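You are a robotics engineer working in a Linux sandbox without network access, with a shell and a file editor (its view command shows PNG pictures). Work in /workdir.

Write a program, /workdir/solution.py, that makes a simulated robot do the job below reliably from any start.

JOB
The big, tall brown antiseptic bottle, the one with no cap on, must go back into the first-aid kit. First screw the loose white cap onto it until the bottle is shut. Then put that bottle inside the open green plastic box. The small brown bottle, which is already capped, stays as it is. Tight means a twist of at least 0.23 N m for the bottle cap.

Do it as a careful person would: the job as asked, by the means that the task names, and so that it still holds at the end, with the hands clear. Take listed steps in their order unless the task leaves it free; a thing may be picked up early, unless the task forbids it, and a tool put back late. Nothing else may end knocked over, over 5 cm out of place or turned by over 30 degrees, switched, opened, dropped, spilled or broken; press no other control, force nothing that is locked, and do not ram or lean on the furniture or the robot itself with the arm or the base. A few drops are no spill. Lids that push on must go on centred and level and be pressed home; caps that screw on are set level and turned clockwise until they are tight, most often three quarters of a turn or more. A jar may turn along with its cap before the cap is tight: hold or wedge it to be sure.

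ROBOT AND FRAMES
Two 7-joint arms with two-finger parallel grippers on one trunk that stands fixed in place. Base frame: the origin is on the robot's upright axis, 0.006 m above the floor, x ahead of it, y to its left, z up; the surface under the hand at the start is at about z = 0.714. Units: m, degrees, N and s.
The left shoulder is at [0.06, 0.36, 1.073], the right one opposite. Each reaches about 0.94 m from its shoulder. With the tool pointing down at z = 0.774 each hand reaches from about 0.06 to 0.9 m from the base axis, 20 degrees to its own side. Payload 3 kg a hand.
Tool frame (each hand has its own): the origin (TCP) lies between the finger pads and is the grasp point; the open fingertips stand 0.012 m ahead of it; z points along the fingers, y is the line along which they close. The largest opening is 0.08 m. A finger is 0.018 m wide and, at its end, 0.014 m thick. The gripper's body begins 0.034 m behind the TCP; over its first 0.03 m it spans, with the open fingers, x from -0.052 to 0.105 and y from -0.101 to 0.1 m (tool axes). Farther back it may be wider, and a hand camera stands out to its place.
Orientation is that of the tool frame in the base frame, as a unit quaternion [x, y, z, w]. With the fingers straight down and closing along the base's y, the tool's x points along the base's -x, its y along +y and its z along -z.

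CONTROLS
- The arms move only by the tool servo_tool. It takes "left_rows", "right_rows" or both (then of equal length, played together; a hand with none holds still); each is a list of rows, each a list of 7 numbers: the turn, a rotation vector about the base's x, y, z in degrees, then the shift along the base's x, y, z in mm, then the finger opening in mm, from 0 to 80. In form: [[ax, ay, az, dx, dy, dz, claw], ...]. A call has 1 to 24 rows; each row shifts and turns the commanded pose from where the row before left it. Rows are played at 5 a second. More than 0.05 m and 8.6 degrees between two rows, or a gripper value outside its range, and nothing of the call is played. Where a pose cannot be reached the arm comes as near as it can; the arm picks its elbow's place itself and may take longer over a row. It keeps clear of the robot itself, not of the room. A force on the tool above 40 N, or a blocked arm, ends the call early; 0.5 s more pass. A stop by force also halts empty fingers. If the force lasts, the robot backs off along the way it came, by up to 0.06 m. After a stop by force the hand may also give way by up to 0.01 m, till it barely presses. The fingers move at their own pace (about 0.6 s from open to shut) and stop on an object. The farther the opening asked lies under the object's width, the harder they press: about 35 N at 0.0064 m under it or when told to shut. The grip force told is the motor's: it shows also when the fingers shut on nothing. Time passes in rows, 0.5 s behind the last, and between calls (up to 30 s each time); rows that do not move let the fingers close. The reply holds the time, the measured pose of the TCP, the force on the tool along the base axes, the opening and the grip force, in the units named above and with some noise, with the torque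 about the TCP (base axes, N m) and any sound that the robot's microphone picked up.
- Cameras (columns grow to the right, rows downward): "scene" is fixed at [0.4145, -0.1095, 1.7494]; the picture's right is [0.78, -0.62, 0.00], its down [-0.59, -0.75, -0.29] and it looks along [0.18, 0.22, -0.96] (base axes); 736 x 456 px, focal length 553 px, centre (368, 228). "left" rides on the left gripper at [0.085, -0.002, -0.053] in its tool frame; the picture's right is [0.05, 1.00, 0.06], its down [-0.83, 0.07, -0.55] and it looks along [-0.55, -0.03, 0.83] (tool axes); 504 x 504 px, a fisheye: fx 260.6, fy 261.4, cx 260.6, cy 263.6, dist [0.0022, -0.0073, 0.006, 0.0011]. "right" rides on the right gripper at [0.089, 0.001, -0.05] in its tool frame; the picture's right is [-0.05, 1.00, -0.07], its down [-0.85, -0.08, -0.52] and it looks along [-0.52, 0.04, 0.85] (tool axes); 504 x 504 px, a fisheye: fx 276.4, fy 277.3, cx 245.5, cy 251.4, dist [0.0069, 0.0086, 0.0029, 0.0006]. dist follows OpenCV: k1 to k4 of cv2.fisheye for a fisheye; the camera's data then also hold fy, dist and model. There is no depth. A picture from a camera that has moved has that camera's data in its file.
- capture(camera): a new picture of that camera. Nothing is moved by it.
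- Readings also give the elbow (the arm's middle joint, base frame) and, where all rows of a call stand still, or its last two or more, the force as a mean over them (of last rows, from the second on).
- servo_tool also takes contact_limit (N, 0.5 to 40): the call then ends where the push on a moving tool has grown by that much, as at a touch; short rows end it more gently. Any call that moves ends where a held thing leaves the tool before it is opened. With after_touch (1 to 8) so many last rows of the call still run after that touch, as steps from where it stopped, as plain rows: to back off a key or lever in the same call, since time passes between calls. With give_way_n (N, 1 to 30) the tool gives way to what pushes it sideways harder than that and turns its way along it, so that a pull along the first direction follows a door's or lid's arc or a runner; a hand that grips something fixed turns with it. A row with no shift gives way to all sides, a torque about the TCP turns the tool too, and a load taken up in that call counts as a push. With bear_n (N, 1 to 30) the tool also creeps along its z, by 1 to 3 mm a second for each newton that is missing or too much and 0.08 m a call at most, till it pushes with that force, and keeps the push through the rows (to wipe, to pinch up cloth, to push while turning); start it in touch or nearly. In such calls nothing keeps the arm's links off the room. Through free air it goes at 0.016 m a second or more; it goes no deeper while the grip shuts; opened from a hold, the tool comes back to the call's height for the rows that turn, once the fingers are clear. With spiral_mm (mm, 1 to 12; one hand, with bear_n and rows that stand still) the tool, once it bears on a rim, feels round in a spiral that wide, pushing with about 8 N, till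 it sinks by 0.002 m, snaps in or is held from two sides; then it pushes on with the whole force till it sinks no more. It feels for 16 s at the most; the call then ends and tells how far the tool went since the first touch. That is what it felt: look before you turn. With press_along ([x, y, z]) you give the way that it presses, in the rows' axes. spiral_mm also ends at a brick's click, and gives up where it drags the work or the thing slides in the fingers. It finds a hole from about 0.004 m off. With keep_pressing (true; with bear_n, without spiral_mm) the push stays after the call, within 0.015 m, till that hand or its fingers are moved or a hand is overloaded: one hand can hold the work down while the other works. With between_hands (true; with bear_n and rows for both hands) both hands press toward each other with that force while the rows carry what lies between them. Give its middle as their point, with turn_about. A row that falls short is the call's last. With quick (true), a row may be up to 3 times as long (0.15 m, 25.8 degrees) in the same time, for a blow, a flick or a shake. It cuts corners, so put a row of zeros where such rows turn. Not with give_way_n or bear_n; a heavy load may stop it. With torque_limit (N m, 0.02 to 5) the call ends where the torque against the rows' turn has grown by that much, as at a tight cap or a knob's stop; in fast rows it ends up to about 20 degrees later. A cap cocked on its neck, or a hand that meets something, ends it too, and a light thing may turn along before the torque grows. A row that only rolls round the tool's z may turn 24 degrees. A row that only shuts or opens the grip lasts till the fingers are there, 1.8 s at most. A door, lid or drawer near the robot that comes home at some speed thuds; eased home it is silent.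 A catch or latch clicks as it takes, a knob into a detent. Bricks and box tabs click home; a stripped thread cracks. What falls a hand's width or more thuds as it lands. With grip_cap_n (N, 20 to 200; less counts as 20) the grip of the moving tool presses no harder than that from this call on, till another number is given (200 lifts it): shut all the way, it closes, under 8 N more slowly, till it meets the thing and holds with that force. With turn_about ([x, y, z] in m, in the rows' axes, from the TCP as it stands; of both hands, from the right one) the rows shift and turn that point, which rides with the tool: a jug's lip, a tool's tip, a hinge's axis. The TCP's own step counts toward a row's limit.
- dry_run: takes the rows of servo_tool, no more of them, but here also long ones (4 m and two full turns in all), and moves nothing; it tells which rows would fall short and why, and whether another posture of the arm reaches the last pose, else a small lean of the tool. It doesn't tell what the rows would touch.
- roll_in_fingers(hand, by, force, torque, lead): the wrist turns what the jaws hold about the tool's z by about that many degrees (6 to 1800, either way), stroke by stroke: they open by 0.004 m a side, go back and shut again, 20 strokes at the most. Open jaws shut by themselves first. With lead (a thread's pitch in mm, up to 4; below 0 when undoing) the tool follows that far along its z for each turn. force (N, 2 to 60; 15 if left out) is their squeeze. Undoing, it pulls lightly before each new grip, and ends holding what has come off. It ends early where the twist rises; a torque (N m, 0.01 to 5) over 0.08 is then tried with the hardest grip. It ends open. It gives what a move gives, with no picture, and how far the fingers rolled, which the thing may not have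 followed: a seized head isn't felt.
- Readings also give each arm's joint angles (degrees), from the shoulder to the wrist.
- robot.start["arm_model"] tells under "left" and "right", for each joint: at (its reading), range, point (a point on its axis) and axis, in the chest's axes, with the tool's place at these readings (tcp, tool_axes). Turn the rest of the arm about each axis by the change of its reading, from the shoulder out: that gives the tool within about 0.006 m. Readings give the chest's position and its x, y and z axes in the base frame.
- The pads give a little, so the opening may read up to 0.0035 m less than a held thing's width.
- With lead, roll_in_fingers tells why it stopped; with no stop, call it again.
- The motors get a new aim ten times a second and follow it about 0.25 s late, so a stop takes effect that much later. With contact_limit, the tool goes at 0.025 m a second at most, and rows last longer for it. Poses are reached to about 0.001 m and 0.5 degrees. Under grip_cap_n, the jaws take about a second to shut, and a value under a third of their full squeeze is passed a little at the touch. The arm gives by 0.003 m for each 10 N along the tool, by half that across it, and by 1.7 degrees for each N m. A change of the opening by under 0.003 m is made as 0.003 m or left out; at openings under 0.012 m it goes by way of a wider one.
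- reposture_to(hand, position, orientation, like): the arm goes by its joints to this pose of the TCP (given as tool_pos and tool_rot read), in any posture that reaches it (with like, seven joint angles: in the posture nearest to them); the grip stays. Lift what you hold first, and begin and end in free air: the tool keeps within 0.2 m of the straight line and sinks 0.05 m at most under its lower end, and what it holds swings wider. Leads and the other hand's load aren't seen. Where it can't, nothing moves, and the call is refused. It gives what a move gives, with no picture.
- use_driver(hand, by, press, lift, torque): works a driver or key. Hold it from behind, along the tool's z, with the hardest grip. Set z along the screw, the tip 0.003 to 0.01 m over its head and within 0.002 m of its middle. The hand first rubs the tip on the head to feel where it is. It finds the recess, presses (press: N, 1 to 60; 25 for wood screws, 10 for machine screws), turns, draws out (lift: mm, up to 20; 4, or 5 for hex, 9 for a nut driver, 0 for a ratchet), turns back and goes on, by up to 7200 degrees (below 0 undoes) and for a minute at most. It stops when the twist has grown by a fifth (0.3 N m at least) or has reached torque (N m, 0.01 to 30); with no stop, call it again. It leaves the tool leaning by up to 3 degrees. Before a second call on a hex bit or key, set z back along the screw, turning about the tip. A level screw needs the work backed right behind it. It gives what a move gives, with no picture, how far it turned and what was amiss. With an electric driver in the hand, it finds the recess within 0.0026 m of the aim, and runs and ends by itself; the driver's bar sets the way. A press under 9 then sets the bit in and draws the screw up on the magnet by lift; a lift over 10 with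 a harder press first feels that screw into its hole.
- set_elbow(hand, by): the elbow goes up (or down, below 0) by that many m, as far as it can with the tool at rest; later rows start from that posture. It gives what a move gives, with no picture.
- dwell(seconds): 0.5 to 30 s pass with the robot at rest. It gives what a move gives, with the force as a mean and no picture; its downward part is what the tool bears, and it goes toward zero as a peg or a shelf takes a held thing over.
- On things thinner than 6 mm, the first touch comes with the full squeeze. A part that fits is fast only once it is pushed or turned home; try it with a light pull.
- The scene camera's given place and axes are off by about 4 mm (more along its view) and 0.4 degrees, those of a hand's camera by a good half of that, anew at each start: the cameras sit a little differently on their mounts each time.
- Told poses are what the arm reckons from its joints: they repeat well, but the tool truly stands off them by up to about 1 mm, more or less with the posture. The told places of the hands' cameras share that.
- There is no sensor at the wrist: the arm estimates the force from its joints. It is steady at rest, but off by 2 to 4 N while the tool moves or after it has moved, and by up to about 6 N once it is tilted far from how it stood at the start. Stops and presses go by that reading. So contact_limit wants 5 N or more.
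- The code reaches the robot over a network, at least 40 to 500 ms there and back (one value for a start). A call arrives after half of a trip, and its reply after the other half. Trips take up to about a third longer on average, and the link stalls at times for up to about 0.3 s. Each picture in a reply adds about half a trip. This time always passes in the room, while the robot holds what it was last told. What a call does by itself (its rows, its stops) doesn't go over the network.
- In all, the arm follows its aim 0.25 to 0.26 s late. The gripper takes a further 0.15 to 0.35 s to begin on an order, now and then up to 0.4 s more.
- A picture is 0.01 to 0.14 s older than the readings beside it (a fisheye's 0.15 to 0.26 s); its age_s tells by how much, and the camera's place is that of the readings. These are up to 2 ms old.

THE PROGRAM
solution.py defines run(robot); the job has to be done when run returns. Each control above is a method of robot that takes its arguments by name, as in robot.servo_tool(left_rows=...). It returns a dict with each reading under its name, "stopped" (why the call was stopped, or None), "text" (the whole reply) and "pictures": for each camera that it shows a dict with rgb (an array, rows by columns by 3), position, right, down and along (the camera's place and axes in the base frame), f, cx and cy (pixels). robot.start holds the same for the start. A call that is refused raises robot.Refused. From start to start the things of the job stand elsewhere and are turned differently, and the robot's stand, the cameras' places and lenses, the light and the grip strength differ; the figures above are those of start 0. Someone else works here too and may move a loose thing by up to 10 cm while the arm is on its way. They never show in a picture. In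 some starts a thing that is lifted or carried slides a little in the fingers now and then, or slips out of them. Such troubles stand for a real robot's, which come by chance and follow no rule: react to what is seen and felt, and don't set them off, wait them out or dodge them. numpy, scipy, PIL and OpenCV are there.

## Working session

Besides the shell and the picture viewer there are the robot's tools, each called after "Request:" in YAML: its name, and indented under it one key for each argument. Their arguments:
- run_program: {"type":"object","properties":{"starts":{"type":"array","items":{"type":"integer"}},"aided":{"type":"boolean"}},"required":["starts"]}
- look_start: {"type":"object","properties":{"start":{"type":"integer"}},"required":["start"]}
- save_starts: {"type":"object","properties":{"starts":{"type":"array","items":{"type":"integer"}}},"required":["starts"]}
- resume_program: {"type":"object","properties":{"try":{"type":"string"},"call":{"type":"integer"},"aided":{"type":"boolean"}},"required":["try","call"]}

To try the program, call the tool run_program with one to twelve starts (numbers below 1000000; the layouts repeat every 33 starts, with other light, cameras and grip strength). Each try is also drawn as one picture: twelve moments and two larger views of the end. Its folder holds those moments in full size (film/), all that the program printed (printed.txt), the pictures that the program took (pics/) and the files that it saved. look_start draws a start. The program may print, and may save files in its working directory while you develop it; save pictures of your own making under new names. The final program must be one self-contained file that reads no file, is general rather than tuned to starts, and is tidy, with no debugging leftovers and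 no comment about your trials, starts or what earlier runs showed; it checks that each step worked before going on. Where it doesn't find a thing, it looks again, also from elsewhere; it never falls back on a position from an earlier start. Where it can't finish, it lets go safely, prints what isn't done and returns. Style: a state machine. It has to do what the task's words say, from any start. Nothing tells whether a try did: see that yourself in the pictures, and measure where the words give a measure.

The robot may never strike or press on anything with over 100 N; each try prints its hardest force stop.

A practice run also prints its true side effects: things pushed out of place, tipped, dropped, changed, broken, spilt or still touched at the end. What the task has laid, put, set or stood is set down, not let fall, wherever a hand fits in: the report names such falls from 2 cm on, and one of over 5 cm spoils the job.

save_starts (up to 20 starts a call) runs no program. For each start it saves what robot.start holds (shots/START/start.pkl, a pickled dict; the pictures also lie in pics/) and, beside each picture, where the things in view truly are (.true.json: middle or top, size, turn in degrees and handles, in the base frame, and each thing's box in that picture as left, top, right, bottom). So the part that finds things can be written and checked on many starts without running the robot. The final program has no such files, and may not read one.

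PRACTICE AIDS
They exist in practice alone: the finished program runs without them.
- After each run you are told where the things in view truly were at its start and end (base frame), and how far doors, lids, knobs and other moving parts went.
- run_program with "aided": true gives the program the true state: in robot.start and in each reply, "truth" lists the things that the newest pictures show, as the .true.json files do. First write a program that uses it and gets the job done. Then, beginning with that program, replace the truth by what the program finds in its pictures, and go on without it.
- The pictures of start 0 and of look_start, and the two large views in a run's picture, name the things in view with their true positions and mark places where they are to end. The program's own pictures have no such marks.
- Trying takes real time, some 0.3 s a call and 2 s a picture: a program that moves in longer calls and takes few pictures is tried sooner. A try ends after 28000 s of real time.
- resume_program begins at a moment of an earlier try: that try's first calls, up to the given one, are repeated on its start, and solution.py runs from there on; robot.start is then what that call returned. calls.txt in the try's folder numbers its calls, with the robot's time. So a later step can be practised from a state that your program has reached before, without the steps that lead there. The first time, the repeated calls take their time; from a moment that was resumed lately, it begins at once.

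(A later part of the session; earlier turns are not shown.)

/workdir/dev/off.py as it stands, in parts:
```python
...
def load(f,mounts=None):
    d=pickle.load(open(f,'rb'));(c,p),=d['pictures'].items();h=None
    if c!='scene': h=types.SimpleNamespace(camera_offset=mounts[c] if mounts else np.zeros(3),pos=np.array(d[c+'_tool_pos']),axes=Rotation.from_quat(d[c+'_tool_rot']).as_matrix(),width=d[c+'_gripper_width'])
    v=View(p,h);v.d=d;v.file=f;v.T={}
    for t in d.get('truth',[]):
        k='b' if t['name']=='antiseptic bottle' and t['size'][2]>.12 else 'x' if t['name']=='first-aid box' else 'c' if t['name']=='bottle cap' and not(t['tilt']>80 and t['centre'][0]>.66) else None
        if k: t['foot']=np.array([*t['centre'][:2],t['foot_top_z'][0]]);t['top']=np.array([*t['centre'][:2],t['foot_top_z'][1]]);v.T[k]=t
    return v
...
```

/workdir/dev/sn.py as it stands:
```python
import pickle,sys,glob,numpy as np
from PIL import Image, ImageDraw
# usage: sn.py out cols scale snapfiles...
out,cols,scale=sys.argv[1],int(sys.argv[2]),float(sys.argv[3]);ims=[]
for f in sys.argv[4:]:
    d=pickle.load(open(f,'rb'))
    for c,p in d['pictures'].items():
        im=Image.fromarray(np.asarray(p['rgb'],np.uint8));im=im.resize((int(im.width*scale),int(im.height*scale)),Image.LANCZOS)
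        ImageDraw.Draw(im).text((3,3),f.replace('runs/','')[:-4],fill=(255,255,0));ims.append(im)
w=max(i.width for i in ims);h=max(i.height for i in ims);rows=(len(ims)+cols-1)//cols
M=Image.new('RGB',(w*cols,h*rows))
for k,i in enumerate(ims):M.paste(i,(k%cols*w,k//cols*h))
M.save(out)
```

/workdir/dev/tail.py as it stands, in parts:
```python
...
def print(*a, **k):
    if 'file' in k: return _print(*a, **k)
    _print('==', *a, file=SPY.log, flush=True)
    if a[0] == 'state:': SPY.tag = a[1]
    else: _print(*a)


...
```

```bash
cd /workdir && for s in 2009 2010; do echo "#### $s"; tail -24 runs/014_start$s/log.txt | cut -c1-330; done; echo; grep -n "##" runs/014_start2005/log.txt | cut -c1-200
```

```text
#### 2009
85 capture 23 left pick_cap []
86 133.0 servo l {} [0.5766, 0.049, 0.8503] F [-0.2, -0.5, -0.7] Tz 0.26 -0.26 w 0.08 0.1 q [38, 27, -7, 115, 6, 36, -22] 
87 134.4 dwell r {'seconds': 0.5} [0.4493, -0.1905, 0.8068] F [-2.9, -0.3, 7.8] Tz -0.25 0.19 w 0.0291 33.6 q [22, 22, -17, 144, 91, 65, -164] 
88 capture 24 left pick_cap []
89 137.1 servo l {} [0.5955, 0.0256, 0.8249] F [-1.5, -0.4, -0.5] Tz 0.33 -0.25 w 0.08 0.1 q [31, 34, 0, 108, 0, 37, -57] 
90 138.5 dwell r {'seconds': 0.5} [0.4493, -0.1905, 0.8068] F [-2.8, -0.3, 7.8] Tz -0.25 0.32 w 0.0291 33.9 q [22, 22, -17, 144, 91, 65, -164] 
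91 capture 25 left pick_cap []
   ## study [0.596, 0.0256, 0.7495] 1.0071 [1.0, 1.0, 1.0]
92 140.8 servo l {} [0.5963, 0.0253, 0.7462] F [-0.6, 0.3, -0.2] Tz 0.25 -0.25 w 0.05 0.1 q [32, 44, 0, 105, 0, 30, -58] 
93 142.1 servo l {'grip_ca': 200} [0.5961, 0.0257, 0.746] F [-0.3, 0.0, -0.3] Tz 0.25 -0.26 w 0.033 0.1 q [32, 44, 0, 105, 0, 30, -58] 
94 144.0 servo l {'grip_ca': 20} [0.596, 0.0258, 0.746] F [-0.4, 0.0, -0.3] Tz 0.22 -0.25 w 0.0228 17.7 q [32, 44, 0, 105, 0, 30, -58] 
95 145.8 servo l {'grip_ca': 25} [0.596, 0.0258, 0.7461] F [-0.4, 0.0, -0.3] Tz 0.23 -0.26 w 0.0227 20.6 q [32, 44, 0, 105, 0, 30, -58] 
== state: seat_cap
96 capture 26 left seat_cap []
97 149.1 servo l {} [0.5963, 0.0259, 0.9163] F [-0.2, -0.1, -1.0] Tz 0.16 -0.21 w 0.0 27.1 q [31, 24, 0, 108, 0, 46, -57] ['heard: thud', 'stopped in row 7 (left hand): the held thing left the tool; the commanded pose is now the measured one']
98 capture 27 left seat_cap []
99 152.8 servo l {} [0.4485, -0.1765, 0.9162] F [-1.2, 0.3, 0.2] Tz 0.25 -0.2 w 0.0 27.2 q [47, 29, 7, 100, -4, 49, -33] 
100 154.1 servo l {} [0.4491, -0.1763, 0.8882] F [-0.7, -0.7, -0.1] Tz 0.31 -0.18 w 0.0 26.6 q [47, 32, 6, 101, -5, 46, -32] 
101 capture 28 left seat_cap []
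== Stopped: the cap slipped
102 156.3 servo l {} [0.4487, -0.1762, 0.9605] F [-0.1, -1.0, -0.7] Tz 0.31 -0.19 w 0.0798 0.1 q [47, 26, 7, 99, -4, 54, -33] 
103 160.6 servo l {} [0.5601, 0.299, 1.1201] F [-0.7, -0.3, -0.7] Tz 0.11 -0.19 w 0.0798 0.1 q [19, -9, -11, 122, -2, 67, -81] 
104 capture 29 left seat_cap []
105 capture 30 scene seat_cap []
#### 2010
84 103.0 servo l {} [0.4896, 0.1186, 0.8502] F [1.4, 2.7, 0.0] Tz -0.02 -0.09 w 0.08 0.1 q [5, 14, 22, 138, -12, 27, -12] 
85 104.1 dwell r {'seconds': 0.5} [0.4504, -0.1203, 0.8072] F [0.5, 0.5, 3.0] Tz -0.08 -0.02 w 0.0293 33.8 q [32, 23, -15, 142, 100, 62, -162] 
86 capture 24 left pick_cap []
87 106.1 servo l {} [0.5087, 0.096, 0.8255] F [1.3, 1.9, 0.4] Tz 0.01 -0.13 w 0.08 0.1 q [2, 23, 26, 132, -21, 28, -44] 
88 107.2 dwell r {'seconds': 0.5} [0.4504, -0.1203, 0.8072] F [0.5, 0.7, 2.5] Tz -0.14 0.01 w 0.0293 33.2 q [32, 23, -15, 142, 100, 62, -162] 
89 capture 25 left pick_cap []
   ## study [0.5097, 0.0962, 0.7505] 1.005 [1.0, 1.0, 1.0]
90 109.0 servo l {} [0.5098, 0.0963, 0.7461] F [3.4, 1.3, 1.4] Tz -0.06 -0.03 w 0.05 0.1 q [8, 34, 17, 128, -29, 20, -38] 
91 110.2 servo l {'grip_ca': 200} [0.5091, 0.096, 0.746] F [3.8, 1.4, 0.3] Tz 0.03 -0.02 w 0.033 0.1 q [8, 34, 17, 128, -29, 20, -38] 
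92 111.6 servo l {'grip_ca': 20} [0.5095, 0.0964, 0.7461] F [3.3, 1.1, -0.6] Tz -0.07 -0.03 w 0.0227 20.5 q [8, 34, 17, 128, -29, 20, -38] 
93 112.4 servo l {'grip_ca': 25} [0.5095, 0.0963, 0.7462] F [3.3, 1.0, -0.6] Tz -0.07 -0.03 w 0.0227 20.9 q [8, 34, 17, 128, -29, 20, -38] 
== state: seat_cap
94 capture 26 left seat_cap []
95 115.2 servo l {} [0.5093, 0.0966, 0.9163] F [1.3, 0.7, -0.3] Tz -0.04 -0.04 w 0.0 24.0 q [-3, 10, 33, 132, -9, 39, -53] ['heard: thud', 'stopped in row 7 (left hand): the held thing left the tool; the commanded pose is now the measured one']
96 capture 27 left seat_cap []
97 117.8 servo l {} [0.4508, -0.1056, 0.9165] F [0.8, 1.3, -0.1] Tz -0.09 -0.01 w 0.0 24.9 q [17, 25, 34, 113, -19, 47, -27] 
98 118.8 servo l {} [0.4505, -0.1062, 0.888] F [3.2, 0.5, 0.6] Tz -0.01 -0.02 w 0.0 25.1 q [19, 28, 32, 113, -21, 44, -26] 
99 119.6 servo l {} [0.4501, -0.106, 0.8879] F [3.1, 1.4, -0.3] Tz -0.03 -0.01 w 0.0 25.0 q [19, 28, 32, 113, -21, 44, -25] 
100 capture 28 left seat_cap []
== Stopped: the cap slipped
101 121.2 servo l {} [0.4501, -0.1058, 0.9602] F [1.9, 1.0, -0.7] Tz -0.11 0.01 w 0.08 0.1 q [16, 21, 36, 112, -15, 51, -29] 
102 124.3 servo l {} [0.5594, 0.301, 1.1199] F [2.0, 0.1, -1.5] Tz -0.09 0.0 w 0.08 0.1 q [-9, -9, 15, 122, 3, 67, -85] 
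103 capture 29 left seat_cap []
104 capture 30 scene seat_cap []

5:   ## pads [-0.0013, -0.0022, 0.0039] 1.0
9:   ## pads [0.0039, 0.0007, -0.0044] 1.0
18:   ## box [0.8386, -0.0827, 0.7149] -7.1561 5.9601 [0.5455, 0.4846, 0.5588]
20:   ## cap guess [0.576, -0.024, 0.7345] 5.8911
25:   ## bottle guess [0.464, -0.052, 0.714] 5.0642
38:   ## study [0.4629, -0.0505, 0.8452] 0.9454 [1.0, 1.0, 1.0]
39:   ## bottle [0.4629, -0.0505, 0.7137] 111.7933 0.8868
69:   ## study [0.4502, -0.2243, 0.8455] 0.9432 [1.0, 1.0, 1.0]
70:   ## bottle [0.4502, -0.2243, 0.714] 89.3304 0.7788
94:   ## study [0.4506, -0.2243, 0.8453] 0.9354 [0.9583, 1.0, 1.0]
109:   ## study [0.5731, -0.0245, 0.7346] 1.017 [1.0, 1.0, 1.0]
123:   ## seat [0.4076, -0.6826, -0.7637] [0.8, 0.5, 3.5]
137:   ## study [0.4507, -0.2248, 0.853] 1.0197 [1.0, 0.9792, 0.9583]
138:   ## on neck [0.1362, -0.4954, 7.6839]
146:   ## stroke 0.06 0.0337 [2.6, -1.5, 0.0] [-0.0286, -0.0586, -0.2618]
151:   ## stroke -0.005 0.0337 [2.2, -0.2, 0.9] [-0.2286, 0.3414, -0.7618]
156:   ## stroke 0.09 0.0343 [2.6, -1.4, 0.3] [0.1714, 0.2414, -0.7618]
161:   ## stroke 0.005 0.0337 [2.6, -2.1, 2.0] [-0.7286, 0.2414, -1.0618]
166:   ## stroke 0.005 0.0337 [0.1, 0.4, 2.1] [-0.4286, -0.1586, -0.6618]
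171:   ## stroke 0.345 0.0343 [0.9, -2.2, 0.3] [0.0714, 0.2414, -0.6618]
176:   ## stroke 0.19 0.0345 [1.9, -1.7, 0.3] [0.1714, -0.1586, -0.6618]
181:   ## stroke 0.135 0.0345 [1.3, -2.3, 1.7] [0.0714, -0.1586, -0.6618]
186:   ## stroke 0.14 0.0334 [-0.4, -2.1, 2.6] [-0.1286, -0.1586, -0.0618]
191:   ## stroke 0.165 0.0345 [1.6, -2.4, 0.0] [-0.1286, 0.1414, -0.6618]
196:   ## stroke 0.235 0.0345 [-0.5, -1.8, 1.2] [-0.0286, -0.0586, -0.5618]
201:   ## stroke 0.215 0.0334 [1.4, -1.3, 0.8] [0.0714, -0.1586, 0.0382]
206:   ## stroke 0.185 0.0334 [1.3, 0.1, 0.0] [0.0714, -0.0586, -0.2618]
211:   ## stroke 0.205 0.0334 [2.7, -0.8, 0.2] [0.1714, -0.4586, -0.5618]
```

```bash
cd /workdir && python3 dev/sn.py /tmp/a.png 4 0.8 runs/014_start2002/snap2[6789]* runs/014_start2009/snap2[6789]* runs/014_start2010/snap2[6789]*
```

```text
(no output)
```

View /tmp/a.png

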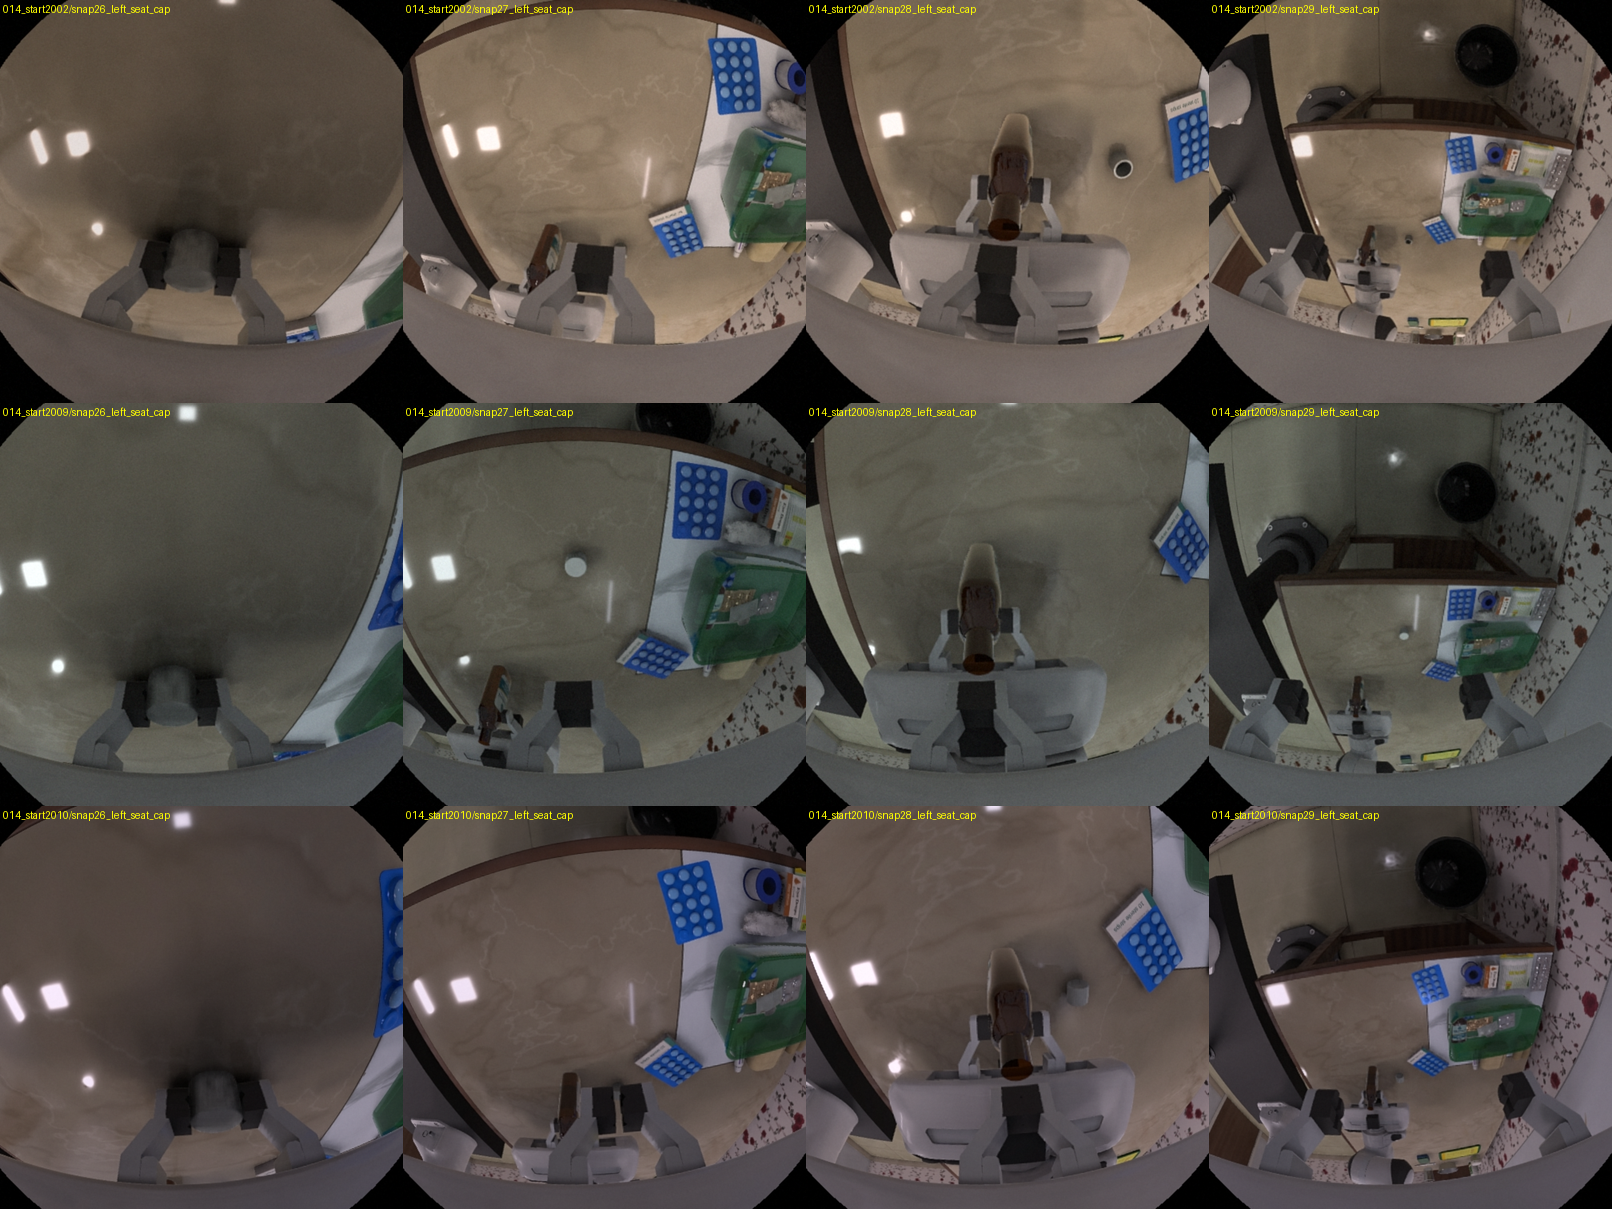

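```bash
cd /workdir && for s in 2000 2001 2002 2003 2004 2005 2006 2007 2008 2009 2010 2011; do echo "# $s $(grep -c '== state' runs/014_start$s/log.txt)"; grep "##" runs/014_start$s/log.txt | grep -E "guess|bottle|seat|spiral|down|box|on neck" | sed 's/   ## //' | cut -c1-60 | tr '\n' '|'; echo; grep -A22 "state: pick_cap" runs/014_start$s/log.txt | grep "## study" | cut -c1-50;  grep "## stroke" runs/014_start$s/log.txt | awk '{printf "%s ", $3}'; echo; done
```

```text
# 2000 16
box [0.7858, 0.0906, 0.725] 1.1614 6.3835 [0.4219, 0.5568, 0|cap guess [0.516, 0.123, 0.7465] 5.7353|bottle guess [0.371, 0.102, 0.726] 4.8946|bottle [0.3728, 0.1023, 0.7302] 55.3778 0.8846|bottle [0.45, -0.0826, 0.7302] 91.1108 0.934|seat [0.3634, 0.6858, 12.1679] [-0.8, 1.4, -0.8]|spiral [-1.0366, -1.2142, -1.2321] [-2.1, 0.4, 0.6]|on neck [-1.1184, -0.6708, 7.7649]|box [0.7853, 0.0872, 0.7302] 3.5875 0.875 0.9973|down [0.0884, 0.0362, -0.2319] [-0.3, -0.3, 5.2]|
   ## study [0.5145, 0.1184, 0.7504] 1.0026 [1.0, 
0.01 -0.02 -0.07 0.07 -0.065 0.29 0.29 
# 2001 15
box [0.7844, 0.1584, 0.7119] 8.7438 5.5491 [0.2812, 0.25, 0.|cap guess [0.508, 0.179, 0.7375] 4.7137|bottle guess [0.605, -0.004, 0.717] 4.0802|bottle [0.6045, -0.0042, 0.7183] 77.5495 0.8491|bottle [0.4495, -0.0799, 0.7181] 88.9429 0.8846|seat [-0.2786, 0.063, -0.4141] [0.0, 0.1, 2.6]|on neck [-0.2954, 0.1346, 8.4117]|box [0.7768, 0.1621, 0.7181] 7.3129 0.9375 0.9979|
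   ## study [0.5061, 0.179, 0.7389] 1.0113 [1.0, 1
0.01 -0.11 0.07 -0.085 0.01 0.41 0.305 
# 2002 10
box [0.7789, 0.0512, 0.7227] 1.5258 6.7701 [0.7188, 0.5824, |cap guess [0.516, 0.08, 0.7435] 6.6115|bottle guess [0.363, 0.017, 0.723] 4.729|bottle [0.3665, 0.0215, 0.728] 51.9449 0.75|bottle [0.4218, -0.1086, 0.7276] 91.7343 0.8654|
   ## study [0.5177, 0.0829, 0.7481] 1.0059 [1.0, 

# 2003 16
box [0.8623, 0.0318, 0.7239] -4.2569 5.8538 [0.6308, 0.6735,|cap guess [0.588, 0.088, 0.7435] 5.0939|bottle guess [0.5, 0.045, 0.723] 5.5423|bottle [0.5012, 0.0449, 0.725] 143.488 0.8208|bottle [0.452, -0.1028, 0.725] 93.4931 0.9231|seat [-0.4092, -0.3136, -1.4217] [-0.9, -1.4, 1.0]|on neck [-0.59, 0.2526, 7.914]|box [0.8594, 0.035, 0.725] -3.7468 0.9583 0.9932|down [-0.3037, -0.3708, 0.4206] [0.5, -0.3, 0.5]|
   ## study [0.5871, 0.0887, 0.7452] 1.0015 [1.0, 
-0.005 -0.07 0.035 -0.025 0.08 0.35 0.265 
# 2004 16
box [0.8139, 0.0854, 0.7228] 0.9467 7.3126 [0.6172, 0.4268, |cap guess [0.548, 0.12, 0.7465] 5.6824|bottle guess [0.517, -0.234, 0.723] 3.9488|bottle [0.5184, -0.236, 0.7281] -85.5533 0.7981|bottle [0.4496, -0.0812, 0.7277] 87.2942 0.7692|seat [0.5273, -0.2655, -0.717] [1.3, 0.4, 0.0]|on neck [0.2677, -0.1827, 7.7346]|box [0.8088, 0.0864, 0.7277] 0.7993 0.9787 0.9939|down [0.8051, -0.3896, -0.0449] [0.9, -0.7, -1.2]|
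   ## study [0.5448, 0.1189, 0.7479] 1.0169 [1.0, 
-0.04 0.01 0.045 0.015 0.025 0.39 0.295 
# 2005 11
box [0.8386, -0.0827, 0.7149] -7.1561 5.9601 [0.5455, 0.4846|cap guess [0.576, -0.024, 0.7345] 5.8911|bottle guess [0.464, -0.052, 0.714] 5.0642|bottle [0.4629, -0.0505, 0.7137] 111.7933 0.8868|bottle [0.4502, -0.2243, 0.714] 89.3304 0.7788|seat [0.4076, -0.6826, -0.7637] [0.8, 0.5, 3.5]|on neck [0.1362, -0.4954, 7.6839]|
   ## study [0.5731, -0.0245, 0.7346] 1.017 [1.0, 
0.06 -0.005 0.09 0.005 0.005 0.345 0.19 0.135 0.14 0.165 0.235 0.215 0.185 0.205 
# 2006 16
box [0.8118, -0.0634, 0.7106] -5.4683 5.048 [0.5645, 0.5846,|cap guess [0.56, 0.012, 0.7315] 5.6645|bottle guess [0.306, -0.124, 0.717] 3.7662|bottle [0.2994, -0.1182, 0.7132] -88.99 0.7453|bottle [0.4503, -0.1879, 0.7115] -90.2691 0.8558|seat [0.2361, -0.0456, -0.4794] [1.3, -0.9, 2.1]|on neck [0.0153, -0.0623, 7.7893]|box [0.8125, -0.0635, 0.7115] -6.1643 0.875 1.0026|down [0.4686, -0.0836, 0.0439] [0.5, -1.9, 3.0]|
   ## study [0.5602, 0.0116, 0.7323] 1.0171 [1.0, 
0.01 -0.005 0.0 0.005 0.08 0.45 0.27 
# 2007 16
box [0.8903, -0.0031, 0.7146] -5.9491 5.4426 [0.5231, 0.5918|cap guess [0.64, 0.075, 0.7345] 5.9703|bottle guess [0.687, -0.101, 0.711] 4.5631|bottle [0.6866, -0.1017, 0.7144] -81.2563 0.8654|bottle [0.4485, -0.1257, 0.7147] -90.6862 0.8846|seat [-0.4778, -0.5226, -0.4568] [0.2, 2.7, 2.2]|on neck [-0.758, 0.0849, 8.2458]|box [0.8948, -0.0027, 0.7147] -5.7814 0.8333 0.9975|down [0.0398, 0.0513, -0.2848] [-1.2, 1.4, 2.3]|
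   ## study [0.6433, 0.0749, 0.7355] 1.0197 [1.0, 
0.06 0.025 0.07 0.015 -0.02 0.33 0.45 
# 2008 16
box [0.8312, 0.0983, 0.7129] 6.0825 5.9816 [0.8516, 0.5604, |cap guess [0.576, 0.107, 0.7315] 6.2315|bottle guess [0.656, -0.227, 0.711] 4.7502|bottle [0.6562, -0.2283, 0.714] 5.558 0.9245|bottle [0.4498, -0.0959, 0.7147] 89.5174 0.9135|seat [-0.0758, -0.1509, -0.9297] [0.8, -1.0, -0.8]|on neck [-0.1048, -0.2646, 7.6811]|box [0.8356, 0.0983, 0.7147] 6.2413 0.8958 0.9972|down [0.5539, -0.0029, -0.2822] [-0.7, 0.9, 0.2]|
   ## study [0.5781, 0.1053, 0.7352] 1.0047 [1.0, 
0.025 -0.015 -0.0 -0.04 0.005 0.305 0.315 
# 2009 10
box [0.8441, -0.0275, 0.7249] -2.0763 5.3961 [0.6967, 0.6667|cap guess [0.592, 0.024, 0.7465] 5.6208|bottle guess [0.45, -0.291, 0.726] 4.4153|bottle [0.4506, -0.2893, 0.7288] 116.7159 0.9519|bottle [0.4491, -0.1764, 0.7291] 89.211 0.875|
   ## study [0.596, 0.0256, 0.7495] 1.0071 [1.0, 1

# 2010 10
box [0.7701, 0.0593, 0.7246] 2.3621 8.2504 [0.8281, 0.7812, |cap guess [0.509, 0.096, 0.7465] 6.3327|bottle guess [0.251, -0.007, 0.711] 2.9856|bottle [0.2823, -0.0088, 0.73] -50.4285 0.8173|bottle [0.4503, -0.1061, 0.7297] -90.9911 0.9231|
   ## study [0.5097, 0.0962, 0.7505] 1.005 [1.0, 1

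# 2011 16
box [0.7643, 0.091, 0.7181] 1.6438 6.9471 [0.75, 0.6087, 0.8|cap guess [0.504, 0.12, 0.7405] 6.5327|bottle guess [0.453, -0.032, 0.72] 5.0087|bottle [0.4532, -0.0343, 0.721] -105.9729 0.8077|bottle [0.4495, -0.0798, 0.7206] -90.708 0.9327|seat [-0.2713, -0.7377, 12.5681] [0.0, -1.7, 1.9]|spiral [1.6287, 0.5623, -0.7319] [0.5, -1.6, 1.9]|on neck [1.0252, 0.6111, 7.9901]|box [0.7633, 0.0927, 0.7206] 1.7144 0.8958 0.9933|down [0.2323, -0.0318, 0.0374] [1.1, -0.7, 2.0]|
   ## study [0.5027, 0.1215, 0.7415] 1.0034 [1.0, 
-0.02 -0.02 -0.01 -0.125 -0.045 0.36 0.435 
```

```bash
cd /workdir && sed -n 160,200p runs/014_start2005/log.txt | cut -c1-170; python3 dev/sn.py /tmp/a.png 2 1.1 runs/014_start2002/snap*scene* runs/014_start2010/snap*scene*
```

```text
132 185.5 servo l {'grip_ca': 200} [0.45, -0.2246, 0.8464] F [2.6, -2.1, 2.0] Tz 0.09 0.45 w 0.0337 0.0 q [34, 46, 26, 88, -24, 51, -48] 
   ## stroke 0.005 0.0337 [2.6, -2.1, 2.0] [-0.7286, 0.2414, -1.0618]
133 187.9 servo l {} [0.4511, -0.2246, 0.8466] F [0.6, -2.1, 1.1] Tz 0.19 0.47 w 0.0337 0.0 q [43, 44, 16, 89, -14, 49, 5] 
134 189.4 servo l {'grip_ca': 25} [0.4509, -0.2247, 0.8468] F [0.4, -2.0, 0.7] Tz 0.17 0.47 w 0.0227 25.1 q [43, 44, 16, 89, -14, 49, 5] 
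135 192.7 servo l {} [0.4503, -0.225, 0.8462] F [0.2, 0.2, 2.2] Tz 0.02 0.48 w 0.0227 25.1 q [34, 46, 26, 88, -24, 51, -48] 
136 194.1 servo l {'grip_ca': 200} [0.4503, -0.225, 0.8463] F [0.1, 0.4, 2.1] Tz 0.01 0.48 w 0.0337 0.1 q [34, 46, 26, 88, -24, 51, -48] 
   ## stroke 0.005 0.0337 [0.1, 0.4, 2.1] [-0.4286, -0.1586, -0.6618]
137 196.4 servo l {} [0.4503, -0.2251, 0.846] F [1.7, -0.4, 0.2] Tz -0.03 0.49 w 0.0337 0.0 q [43, 44, 16, 89, -14, 48, 5] 
138 197.9 servo l {'grip_ca': 25} [0.4505, -0.2252, 0.8465] F [1.8, -0.3, 2.2] Tz -0.05 0.48 w 0.0224 25.6 q [43, 44, 15, 89, -14, 48, 5] 
139 201.1 servo l {} [0.4509, -0.2246, 0.8457] F [1.2, -3.4, 0.6] Tz 0.37 0.18 w 0.0224 25.3 q [34, 46, 26, 88, -24, 50, -48] 
140 202.4 servo l {'grip_ca': 200} [0.4508, -0.2246, 0.8458] F [0.9, -2.2, 0.3] Tz 0.03 0.53 w 0.0343 0.2 q [34, 46, 26, 88, -24, 50, -48] 
   ## stroke 0.345 0.0343 [0.9, -2.2, 0.3] [0.0714, 0.2414, -0.6618]
141 204.7 servo l {} [0.4512, -0.2246, 0.8451] F [1.8, 0.4, 1.5] Tz 0.08 0.54 w 0.0343 0.0 q [43, 44, 15, 89, -14, 48, 5] 
142 206.0 servo l {'grip_ca': 25} [0.4511, -0.2246, 0.8452] F [2.1, 0.2, 1.5] Tz 0.08 0.52 w 0.0224 25.5 q [43, 44, 15, 89, -14, 48, 5] 
143 209.1 servo l {} [0.451, -0.2251, 0.8453] F [2.3, -2.3, 0.5] Tz 0.19 0.23 w 0.0227 25.4 q [35, 46, 26, 88, -24, 50, -48] 
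144 210.3 servo l {'grip_ca': 200} [0.4509, -0.225, 0.8453] F [1.9, -1.7, 0.3] Tz 0.02 0.44 w 0.0345 0.0 q [35, 46, 26, 88, -24, 50, -49] 
   ## stroke 0.19 0.0345 [1.9, -1.7, 0.3] [0.1714, -0.1586, -0.6618]
145 212.6 servo l {} [0.4505, -0.2247, 0.8457] F [0.0, -2.3, 0.2] Tz 0.03 0.43 w 0.0345 0.2 q [43, 44, 15, 89, -14, 48, 5] 
146 214.1 servo l {'grip_ca': 25} [0.4507, -0.2245, 0.8458] F [0.2, -2.3, 0.3] Tz 0.04 0.43 w 0.0227 25.0 q [43, 44, 15, 89, -14, 48, 5] 
147 217.2 servo l {} [0.4514, -0.2244, 0.8458] F [1.0, -2.1, 0.9] Tz 0.25 0.23 w 0.0227 24.8 q [35, 46, 26, 88, -24, 50, -48] 
148 218.8 servo l {'grip_ca': 200} [0.4508, -0.225, 0.8453] F [1.3, -2.3, 1.7] Tz 0.1 0.35 w 0.0345 0.1 q [35, 46, 26, 88, -24, 50, -48] 
   ## stroke 0.135 0.0345 [1.3, -2.3, 1.7] [0.0714, -0.1586, -0.6618]
149 221.1 servo l {} [0.4505, -0.2247, 0.8457] F [0.9, -2.0, 0.6] Tz 0.06 0.35 w 0.0345 0.0 q [43, 43, 15, 89, -14, 48, 5] 
150 222.6 servo l {'grip_ca': 25} [0.4512, -0.2252, 0.8458] F [0.6, -2.5, 0.7] Tz 0.06 0.36 w 0.0227 24.8 q [43, 44, 15, 88, -14, 49, 5] 
151 225.7 servo l {} [0.451, -0.2249, 0.846] F [-0.3, -1.1, 2.4] Tz 0.19 0.16 w 0.0227 24.7 q [35, 46, 25, 88, -24, 50, -48] 
152 226.8 servo l {'grip_ca': 200} [0.4506, -0.225, 0.8459] F [-0.4, -2.1, 2.6] Tz 0.11 0.36 w 0.0334 0.1 q [35, 46, 25, 88, -24, 50, -48] 
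   ## stroke 0.14 0.0334 [-0.4, -2.1, 2.6] [-0.1286, -0.1586, -0.0618]
153 229.2 servo l {} [0.4505, -0.2246, 0.8455] F [2.6, 0.2, -1.2] Tz -0.01 0.36 w 0.0334 0.0 q [43, 44, 15, 89, -14, 48, 5] 
154 230.7 servo l {'grip_ca': 25} [0.4506, -0.2245, 0.8456] F [2.8, 0.4, -1.3] Tz -0.05 0.35 w 0.0227 25.3 q [43, 44, 15, 89, -14, 48, 5] 
155 233.8 servo l {} [0.451, -0.2247, 0.8456] F [2.4, -1.9, 1.8] Tz 0.24 0.08 w 0.0227 24.6 q [35, 46, 26, 88, -24, 50, -49] 
156 235.2 servo l {'grip_ca': 200} [0.4506, -0.2247, 0.8453] F [1.6, -2.4, 0.0] Tz 0.1 0.27 w 0.0345 0.1 q [35, 46, 26, 88, -24, 50, -49] 
   ## stroke 0.165 0.0345 [1.6, -2.4, 0.0] [-0.1286, 0.1414, -0.6618]
157 237.6 servo l {} [0.4507, -0.2249, 0.8455] F [1.2, -0.8, 0.2] Tz 0.0 0.3 w 0.0345 0.0 q [43, 44, 15, 89, -14, 48, 5] 
158 239.3 servo l {'grip_ca': 25} [0.4507, -0.2248, 0.8456] F [1.6, -1.0, 0.0] Tz 0.03 0.31 w 0.0227 25.6 q [43, 43, 15, 89, -14, 48, 5] 
159 242.4 servo l {} [0.451, -0.2249, 0.8459] F [0.4, -1.3, 1.0] Tz 0.22 0.15 w 0.0227 25.0 q [35, 46, 25, 88, -24, 50, -48] 
160 243.8 servo l {'grip_ca': 200} [0.4507, -0.2249, 0.8454] F [-0.5, -1.8, 1.2] Tz -0.04 0.36 w 0.0345 0.1 q [35, 46, 25, 88, -24, 50, -48] 
   ## stroke 0.235 0.0345 [-0.5, -1.8, 1.2] [-0.0286, -0.0586, -0.5618]
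161 246.1 servo l {} [0.4504, -0.2248, 0.8454] F [1.7, -1.4, 1.7] Tz -0.03 0.37 w 0.0345 0.1 q [43, 44, 15, 89, -13, 48, 5] 
162 247.6 servo l {'grip_ca': 25} [0.4508, -0.2248, 0.8457] F [1.5, -1.8, 1.1] Tz -0.05 0.36 w 0.0227 25.0 q [43, 44, 15, 89, -14, 48, 5] 
163 250.7 servo l {} [0.4509, -0.225, 0.8459] F [2.0, -1.6, 0.6] Tz 0.29 0.1 w 0.0227 24.9 q [35, 46, 25, 88, -24, 50, -49] 
164 251.8 servo l {'grip_ca': 200} [0.4508, -0.225, 0.846] F [1.4, -1.3, 0.8] Tz 0.09 0.33 w 0.0334 0.0 q [35, 46, 25, 88, -24, 50, -49] 
```

View /tmp/a.png

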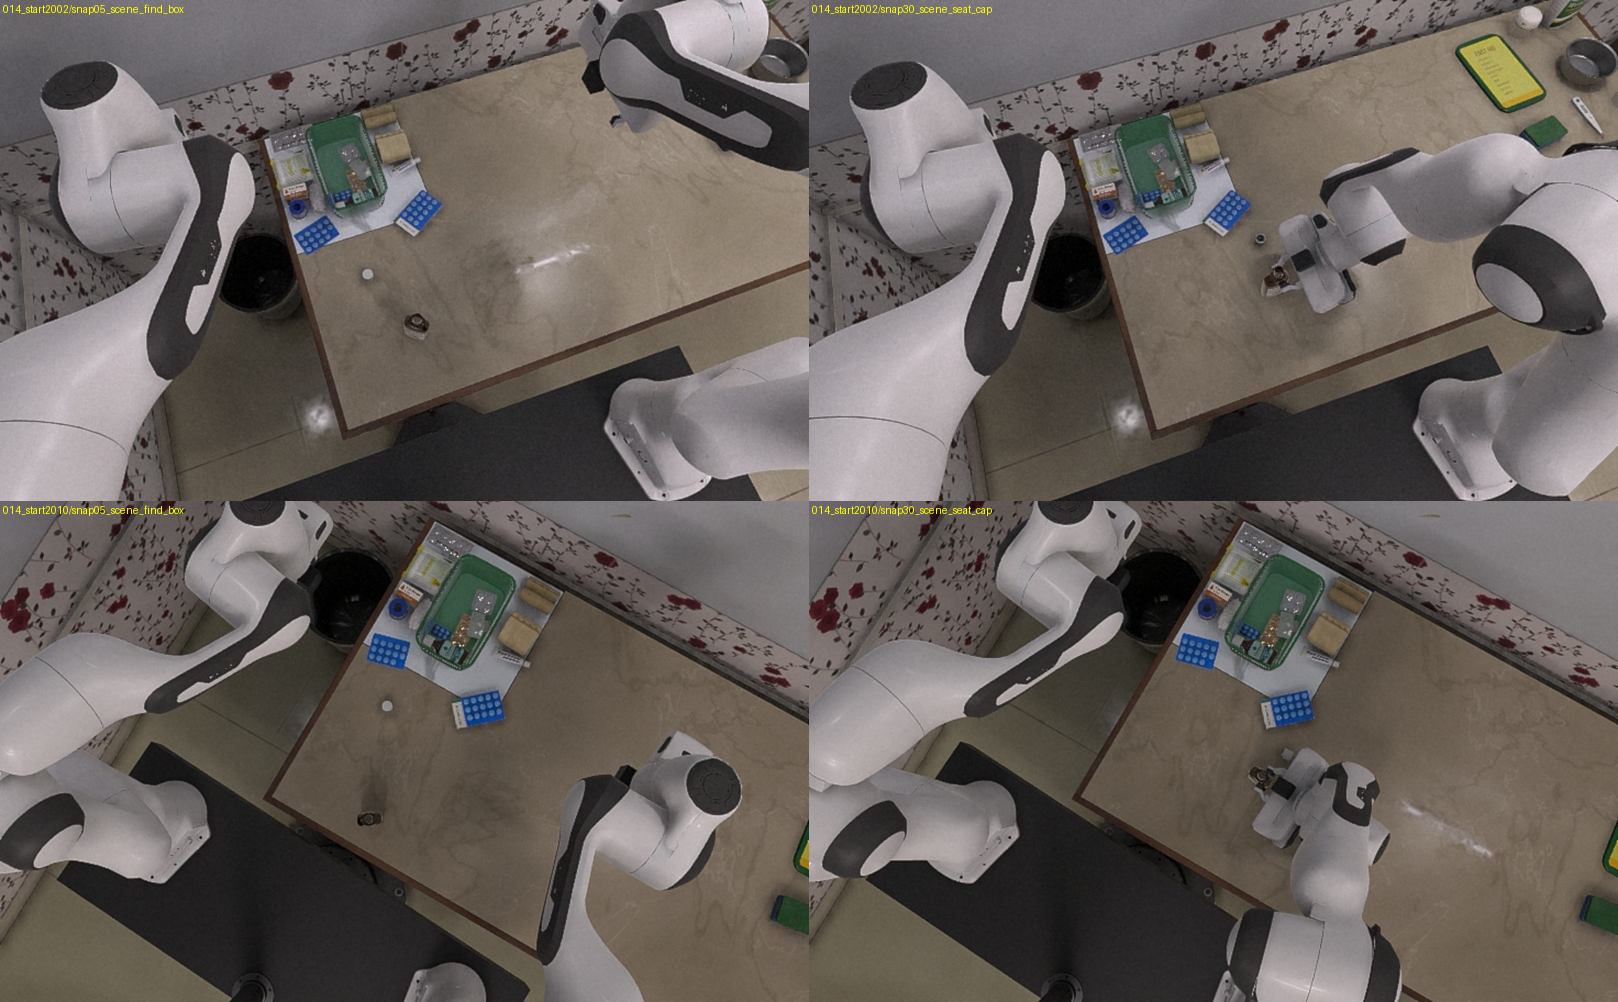

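```bash
cd /workdir && for s in 2002 2003; do sed -n '/state: stand_bottle/,/state: hold_bottle/p' runs/014_start$s/log.txt | cut -c1-200 | head -22; done; cat dev/kin.py; python3 - <<'E'
import pickle,glob
f=sorted(glob.glob('/workdir/runs/012_start116/snap*lost*'));print(f)
d=pickle.load(open(f[-1],'rb'))
for t in d['truth']:
    if 'bottle' in t['name']: print(t)
print([(t['name'],t['centre'],t['size']) for t in d['truth']])
E
```

```text
== state: stand_bottle
29 36.8 servo l {} [0.367, 0.0214, 0.9295] F [-0.3, 1.2, 0.5] Tz 0.09 0.13 w 0.0801 0.2 q [26, -2, 21, 144, 1, 37, -1] 
30 38.0 dwell r {'seconds': 0.5} [0.5598, -0.3599, 1.1201] F [0.2, 0.0, 0.2] Tz 0.12 0.11 w 0.0801 0.1 q [10, -10, -9, 122, -1, 67, -88] 
31 capture 11 left stand_bottle []
32 40.1 servo l {} [0.367, 0.0208, 0.8517] F [-0.3, 2.1, 1.3] Tz 0.24 0.06 w 0.0801 0.1 q [27, 9, 19, 145, -8, 25, 4] 
33 41.6 servo l {'grip_ca': 200} [0.367, 0.0209, 0.8516] F [-0.2, 2.1, 1.3] Tz 0.25 0.09 w 0.0284 0.1 q [27, 9, 19, 145, -8, 25, 4] 
34 43.2 servo l {'grip_ca': 20} [0.367, 0.021, 0.8516] F [-0.1, 2.2, 1.3] Tz 0.23 0.08 w 0.0172 17.9 q [27, 9, 19, 145, -8, 25, 4] 
35 44.6 servo l {'grip_ca': 200} [0.367, 0.021, 0.8516] F [-0.2, 2.2, 1.3] Tz 0.23 0.08 w 0.0172 35.4 q [27, 9, 19, 145, -8, 25, 4] 
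36 45.9 servo l {} [0.3672, 0.0215, 0.8638] F [0.5, 1.3, -1.2] Tz -0.08 0.1 w 0.0167 35.9 q [26, 7, 20, 145, -6, 26, 3] 
37 capture 12 left stand_bottle []
38 49.0 servo l {} [0.4497, -0.1189, 0.8635] F [1.1, 3.3, -0.7] Tz 0.05 0.11 w 0.0167 35.8 q [39, 28, 12, 112, -9, 40, 46] 
39 capture 13 left stand_bottle []
40 50.7 servo l {'contact': 8} [0.451, -0.1186, 0.8633] F [1.1, 2.9, 0.1] Tz 0.06 0.09 w 0.0167 35.9 q [39, 28, 12, 112, -9, 40, 46] ["stopped in row 4 (left hand): the force on the tool changed by as
41 52.0 servo l {'grip_ca': 200} [0.4501, -0.1184, 0.8634] F [1.5, 2.7, -0.2] Tz 0.08 0.1 w 0.0367 0.0 q [39, 28, 12, 112, -9, 39, 46] 
42 53.6 servo l {} [0.4503, -0.1185, 0.9233] F [0.3, 1.1, 0.2] Tz 0.01 0.01 w 0.0801 0.0 q [38, 22, 13, 111, -7, 46, 44] 
== state: check_stand
43 54.5 servo r {} [0.5598, -0.3599, 1.1202] F [-0.4, -0.7, 0.2] Tz 0.01 0.03 w 0.0801 0.1 q [10, -10, -9, 122, -1, 67, -88] 
44 57.4 servo l {} [0.4501, -0.1183, 0.9583] F [-0.6, 2.6, -1.1] Tz 0.0 -0.05 w 0.0801 0.1 q [26, 20, 26, 110, -11, 51, -31] 
45 58.5 dwell r {'seconds': 0.5} [0.5598, -0.3599, 1.1201] F [0.4, -0.6, -0.9] Tz -0.04 0.0 w 0.0801 0.1 q [10, -10, -9, 122, -1, 67, -88] 
46 capture 14 left check_stand []
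47 60.6 servo l {} [0.4403, -0.0858, 0.9598] F [-0.2, 1.2, 0.5] Tz 0.06 0.01 w 0.0801 0.0 q [18, 16, 32, 117, -11, 49, -72] 
48 61.8 dwell r {'seconds': 0.5} [0.5598, -0.3599, 1.1201] F [0.6, -0.6, -0.8] Tz 0.01 0.03 w 0.0801 0.1 q [10, -10, -9, 122, -1, 67, -88] 
== state: stand_bottle
29 40.0 servo l {} [0.501, 0.0446, 0.9266] F [-0.8, -0.9, 1.5] Tz 0.04 -0.06 w 0.0801 0.1 q [27, 10, 7, 128, -2, 41, 33] 
30 41.3 dwell r {'seconds': 0.5} [0.5603, -0.3601, 1.1202] F [1.5, -0.6, -0.1] Tz -0.06 0.05 w 0.0801 0.1 q [6, -10, -6, 122, -1, 67, -89] 
31 capture 11 left stand_bottle []
32 43.7 servo l {} [0.5013, 0.0447, 0.8483] F [-0.6, -1.4, 1.5] Tz 0.13 -0.03 w 0.0801 0.0 q [28, 20, 6, 128, -4, 31, 35] 
33 45.4 servo l {'grip_ca': 200} [0.5012, 0.0448, 0.8482] F [-0.4, -1.3, 1.5] Tz 0.12 -0.03 w 0.0283 0.1 q [28, 20, 6, 129, -4, 31, 35] 
34 47.1 servo l {'grip_ca': 20} [0.5012, 0.0448, 0.8482] F [-0.5, -1.2, 1.6] Tz 0.11 -0.03 w 0.0176 20.3 q [28, 20, 6, 128, -4, 31, 35] 
35 48.6 servo l {'grip_ca': 200} [0.5012, 0.0447, 0.8482] F [-0.4, -1.3, 1.6] Tz 0.12 -0.04 w 0.0176 40.7 q [28, 20, 6, 128, -4, 31, 35] 
36 49.9 servo l {} [0.5009, 0.045, 0.8601] F [-0.7, -0.8, -1.2] Tz 0.07 -0.03 w 0.0176 40.9 q [28, 18, 7, 129, -3, 32, 34] 
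37 capture 12 left stand_bottle []
38 53.5 servo l {} [0.4501, -0.1124, 0.862] F [-0.1, 1.6, 3.9] Tz 0.0 -0.03 w 0.0171 40.8 q [32, 28, 18, 113, -14, 39, 2] 
39 capture 13 left stand_bottle []
40 55.5 servo l {'contact': 8} [0.4505, -0.1125, 0.862] F [0.1, 0.3, -0.6] Tz 0.06 -0.04 w 0.0171 41.0 q [32, 28, 18, 113, -14, 39, 2] ["stopped in row 4 (left hand): the force on the tool changed by 
41 56.8 servo l {'grip_ca': 200} [0.45, -0.1117, 0.8621] F [0.1, -0.3, 0.1] Tz -0.01 -0.04 w 0.037 0.0 q [32, 28, 18, 113, -13, 39, 2] 
42 58.6 servo l {} [0.4496, -0.1118, 0.9216] F [-0.4, -0.5, 1.2] Tz 0.19 -0.14 w 0.0801 0.2 q [30, 22, 20, 112, -10, 46, 0] 
== state: check_stand
43 59.6 servo r {} [0.5603, -0.3601, 1.1202] F [1.7, 0.0, 0.0] Tz -0.16 0.2 w 0.0801 0.0 q [6, -10, -6, 122, -1, 67, -89] 
44 61.3 servo l {} [0.4494, -0.1126, 0.9549] F [0.5, 0.9, -0.6] Tz -0.02 -0.11 w 0.0801 0.0 q [25, 20, 26, 111, -11, 51, -31] 
45 62.6 dwell r {'seconds': 0.5} [0.5603, -0.36, 1.1202] F [1.8, -0.4, -0.6] Tz -0.12 0.0 w 0.0801 0.1 q [6, -10, -6, 122, -1, 67, -89] 
46 capture 14 left check_stand []
47 65.0 servo l {} [0.4707, -0.0799, 0.9569] F [-1.4, -0.6, 1.7] Tz 0.07 -0.11 w 0.0801 0.0 q [17, 19, 31, 113, -13, 50, -73] 
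48 66.3 dwell r {'seconds': 0.5} [0.5603, -0.3601, 1.1202] F [1.8, -0.4, -0.6] Tz -0.12 0.04 w 0.0801 0.1 q [6, -10, -6, 122, -1, 67, -89] 
import numpy as np,pickle
from scipy.spatial.transform import Rotation as Rot
from scipy.optimize import least_squares
st=pickle.load(open('/workdir/shots/0/start.pkl','rb'))
CH=np.array(st['chest position'])
def fk(hand,q,full=False):
    m=st['arm_model'][hand]
    R=np.eye(3);t=np.zeros(3);pts=[]
    for i in range(7):
        p=np.array(m['point'][i]);a=np.array(m['axis'][i]);a/=np.linalg.norm(a)
        pts.append(R@p+t+CH)
        r=Rot.from_rotvec(a*np.radians(q[i]-m['at'][i])).as_matrix()
        t=t+R@(p-r@p);R=R@r
    P=R@np.array(m['tcp'])+t+CH; T=R@np.array(m['tool_axes']).T
    return (P,T,np.array(pts)) if full else (P,T)
def ik(hand,P,T,q0,w=1e-4):
    rg=np.array(st['arm_model'][hand]['range'])
    def f(q):
        p,t=fk(hand,q)
        return np.r_[(p-P)*10,Rot.from_matrix(t@T.T).as_rotvec(),w*(q-q0)]
    r=least_squares(f,np.clip(q0,rg[:,0]+1,rg[:,1]-1),bounds=(rg[:,0],rg[:,1]),max_nfev=60)
    e=f(r.x)
    return r.x,np.linalg.norm(e[:3])*100,np.degrees(np.linalg.norm(e[3:6]))
def aim(az,tilt):
    """tool z leans by tilt from down toward azimuth az; the camera (tool x) is on the az side / on top"""
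    a,t=np.radians([az,tilt]);h=np.array([np.cos(a),np.sin(a),0]);u=np.array([0,0,1.])
    z=h*np.sin(t)-u*np.cos(t);x=h*np.cos(t)+u*np.sin(t)
    return np.c_[x,np.cross(z,x),z]
if __name__=='__main__':
    np.set_printoptions(precision=3,suppress=True,linewidth=200)
    rng=np.random.default_rng(0)
    for az in (60,90,120):
        print('az',az)
        for k in range(8):
            q0=np.array([0,20,0,110,0,60,0.])+rng.normal(0,1,7)*[20,10,20,10,80,30,100]
            q,e,a=ik('right',np.array([.45,-.05,.76]),aim(az,80),q0)
            if e<1 and a<1: print(q.round(),fk('right',q,True)[2][[3,4]].ravel())
    for tilt in (30,40,45,50,55,60):
        q,e,a=ik('left',np.array([.898,.027,.845]),aim(-21.6,tilt),np.array([20,70,0,50,0,20,-180.]))
        print(tilt,q.round(),e,a)
['/workdir/runs/012_start116/snap34_scene_lost.pkl', '/workdir/runs/012_start116/snap35_left_lost.pkl', '/workdir/runs/012_start116/snap36_right_lost.pkl']
{'name': 'antiseptic bottle', 'centre': [0.341, -0.034, 0.742], 'size': [0.053, 0.031, 0.132], 'yaw': 58.0, 'tilt': 90, 'foot_top_z': [0.726, 0.759]}
{'name': 'bottle cap', 'centre': [0.779, 0.159, 0.742], 'size': [0.023, 0.023, 0.021], 'yaw': 2.0, 'tilt': 90, 'foot_top_z': [0.73, 0.754]}
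{'name': 'antiseptic bottle', 'centre': [0.78, 0.116, 0.742], 'size': [0.042, 0.025, 0.1], 'yaw': 2.0, 'tilt': 90, 'foot_top_z': [0.729, 0.756]}Traceback (most recent call last):
  File "<stdin>", line 6, in <module>
KeyError: 'size'
```

```bash
cd /workdir && python3 dev/sn.py /tmp/a.png 3 1 runs/014_start2002/snap1[23]* runs/014_start2001/snap36* runs/014_start2003/snap1[23]* runs/014_start2001/snap37*; for s in 2000 2001 2004 2005 2006 2007 2008 2009 2010 2011; do echo $s; sed -n '/state: stand_bottle/,/state: check_stand/p' runs/014_start$s/log.txt | grep -v capture | sed -n '7,10p' | awk '{for(i=1;i<=NF;i++){if($i=="F")z=$(i-1); if($i=="w")w=$(i+1)" "$(i+2)} printf "%s %s | ", z, w} END{print ""}'; done
```

```text
2000
0.8536] 0.0171 29.7 | 0.8654] 0.0171 30.3 | 0.8659] 0.0171 30.1 | 0.8535] 0.0171 29.5 | 
2001
0.8416] 0.0175 35.6 | 0.8539] 0.0175 36.3 | 0.854] 0.0175 35.8 | 0.8419] 0.0175 35.5 | 
2004
0.8517] 0.0177 29.9 | 0.8632] 0.0177 30.4 | 0.8638] 0.0177 29.8 | 0.8517] 0.0177 30.4 | 
2005
0.8374] 0.0174 32.1 | 0.849] 0.0174 32.0 | 0.8493] 0.0174 31.9 | 0.8374] 0.0174 31.6 | 
2006
0.8368] 0.0175 27.7 | 0.8491] 0.0175 27.6 | 0.8485] 0.0175 27.7 | 0.8373] 0.0175 27.7 | 
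2007
0.8379] 0.0177 36.1 | 0.8497] 0.0177 36.3 | 0.8495] 0.0177 35.8 | 0.8377] 0.0177 35.6 | 
2008
0.8376] 0.0173 41.8 | 0.849] 0.0173 42.3 | 0.8497] 0.0173 41.7 | 0.8378] 0.0173 42.1 | 
2009
0.8528] 0.0172 36.5 | 0.8644] 0.0172 35.4 | 0.8642] 0.0172 36.0 | 0.8529] 0.0172 35.7 | 
2010
0.8538] 0.0173 35.2 | 0.8654] 0.0173 35.6 | 0.8658] 0.0173 34.7 | 0.8535] 0.0173 34.8 | 
2011
0.8445] 0.0173 44.1 | 0.8564] 0.0173 44.3 | 0.8571] 0.0173 43.7 | 0.8446] 0.0173 43.9 | 
```

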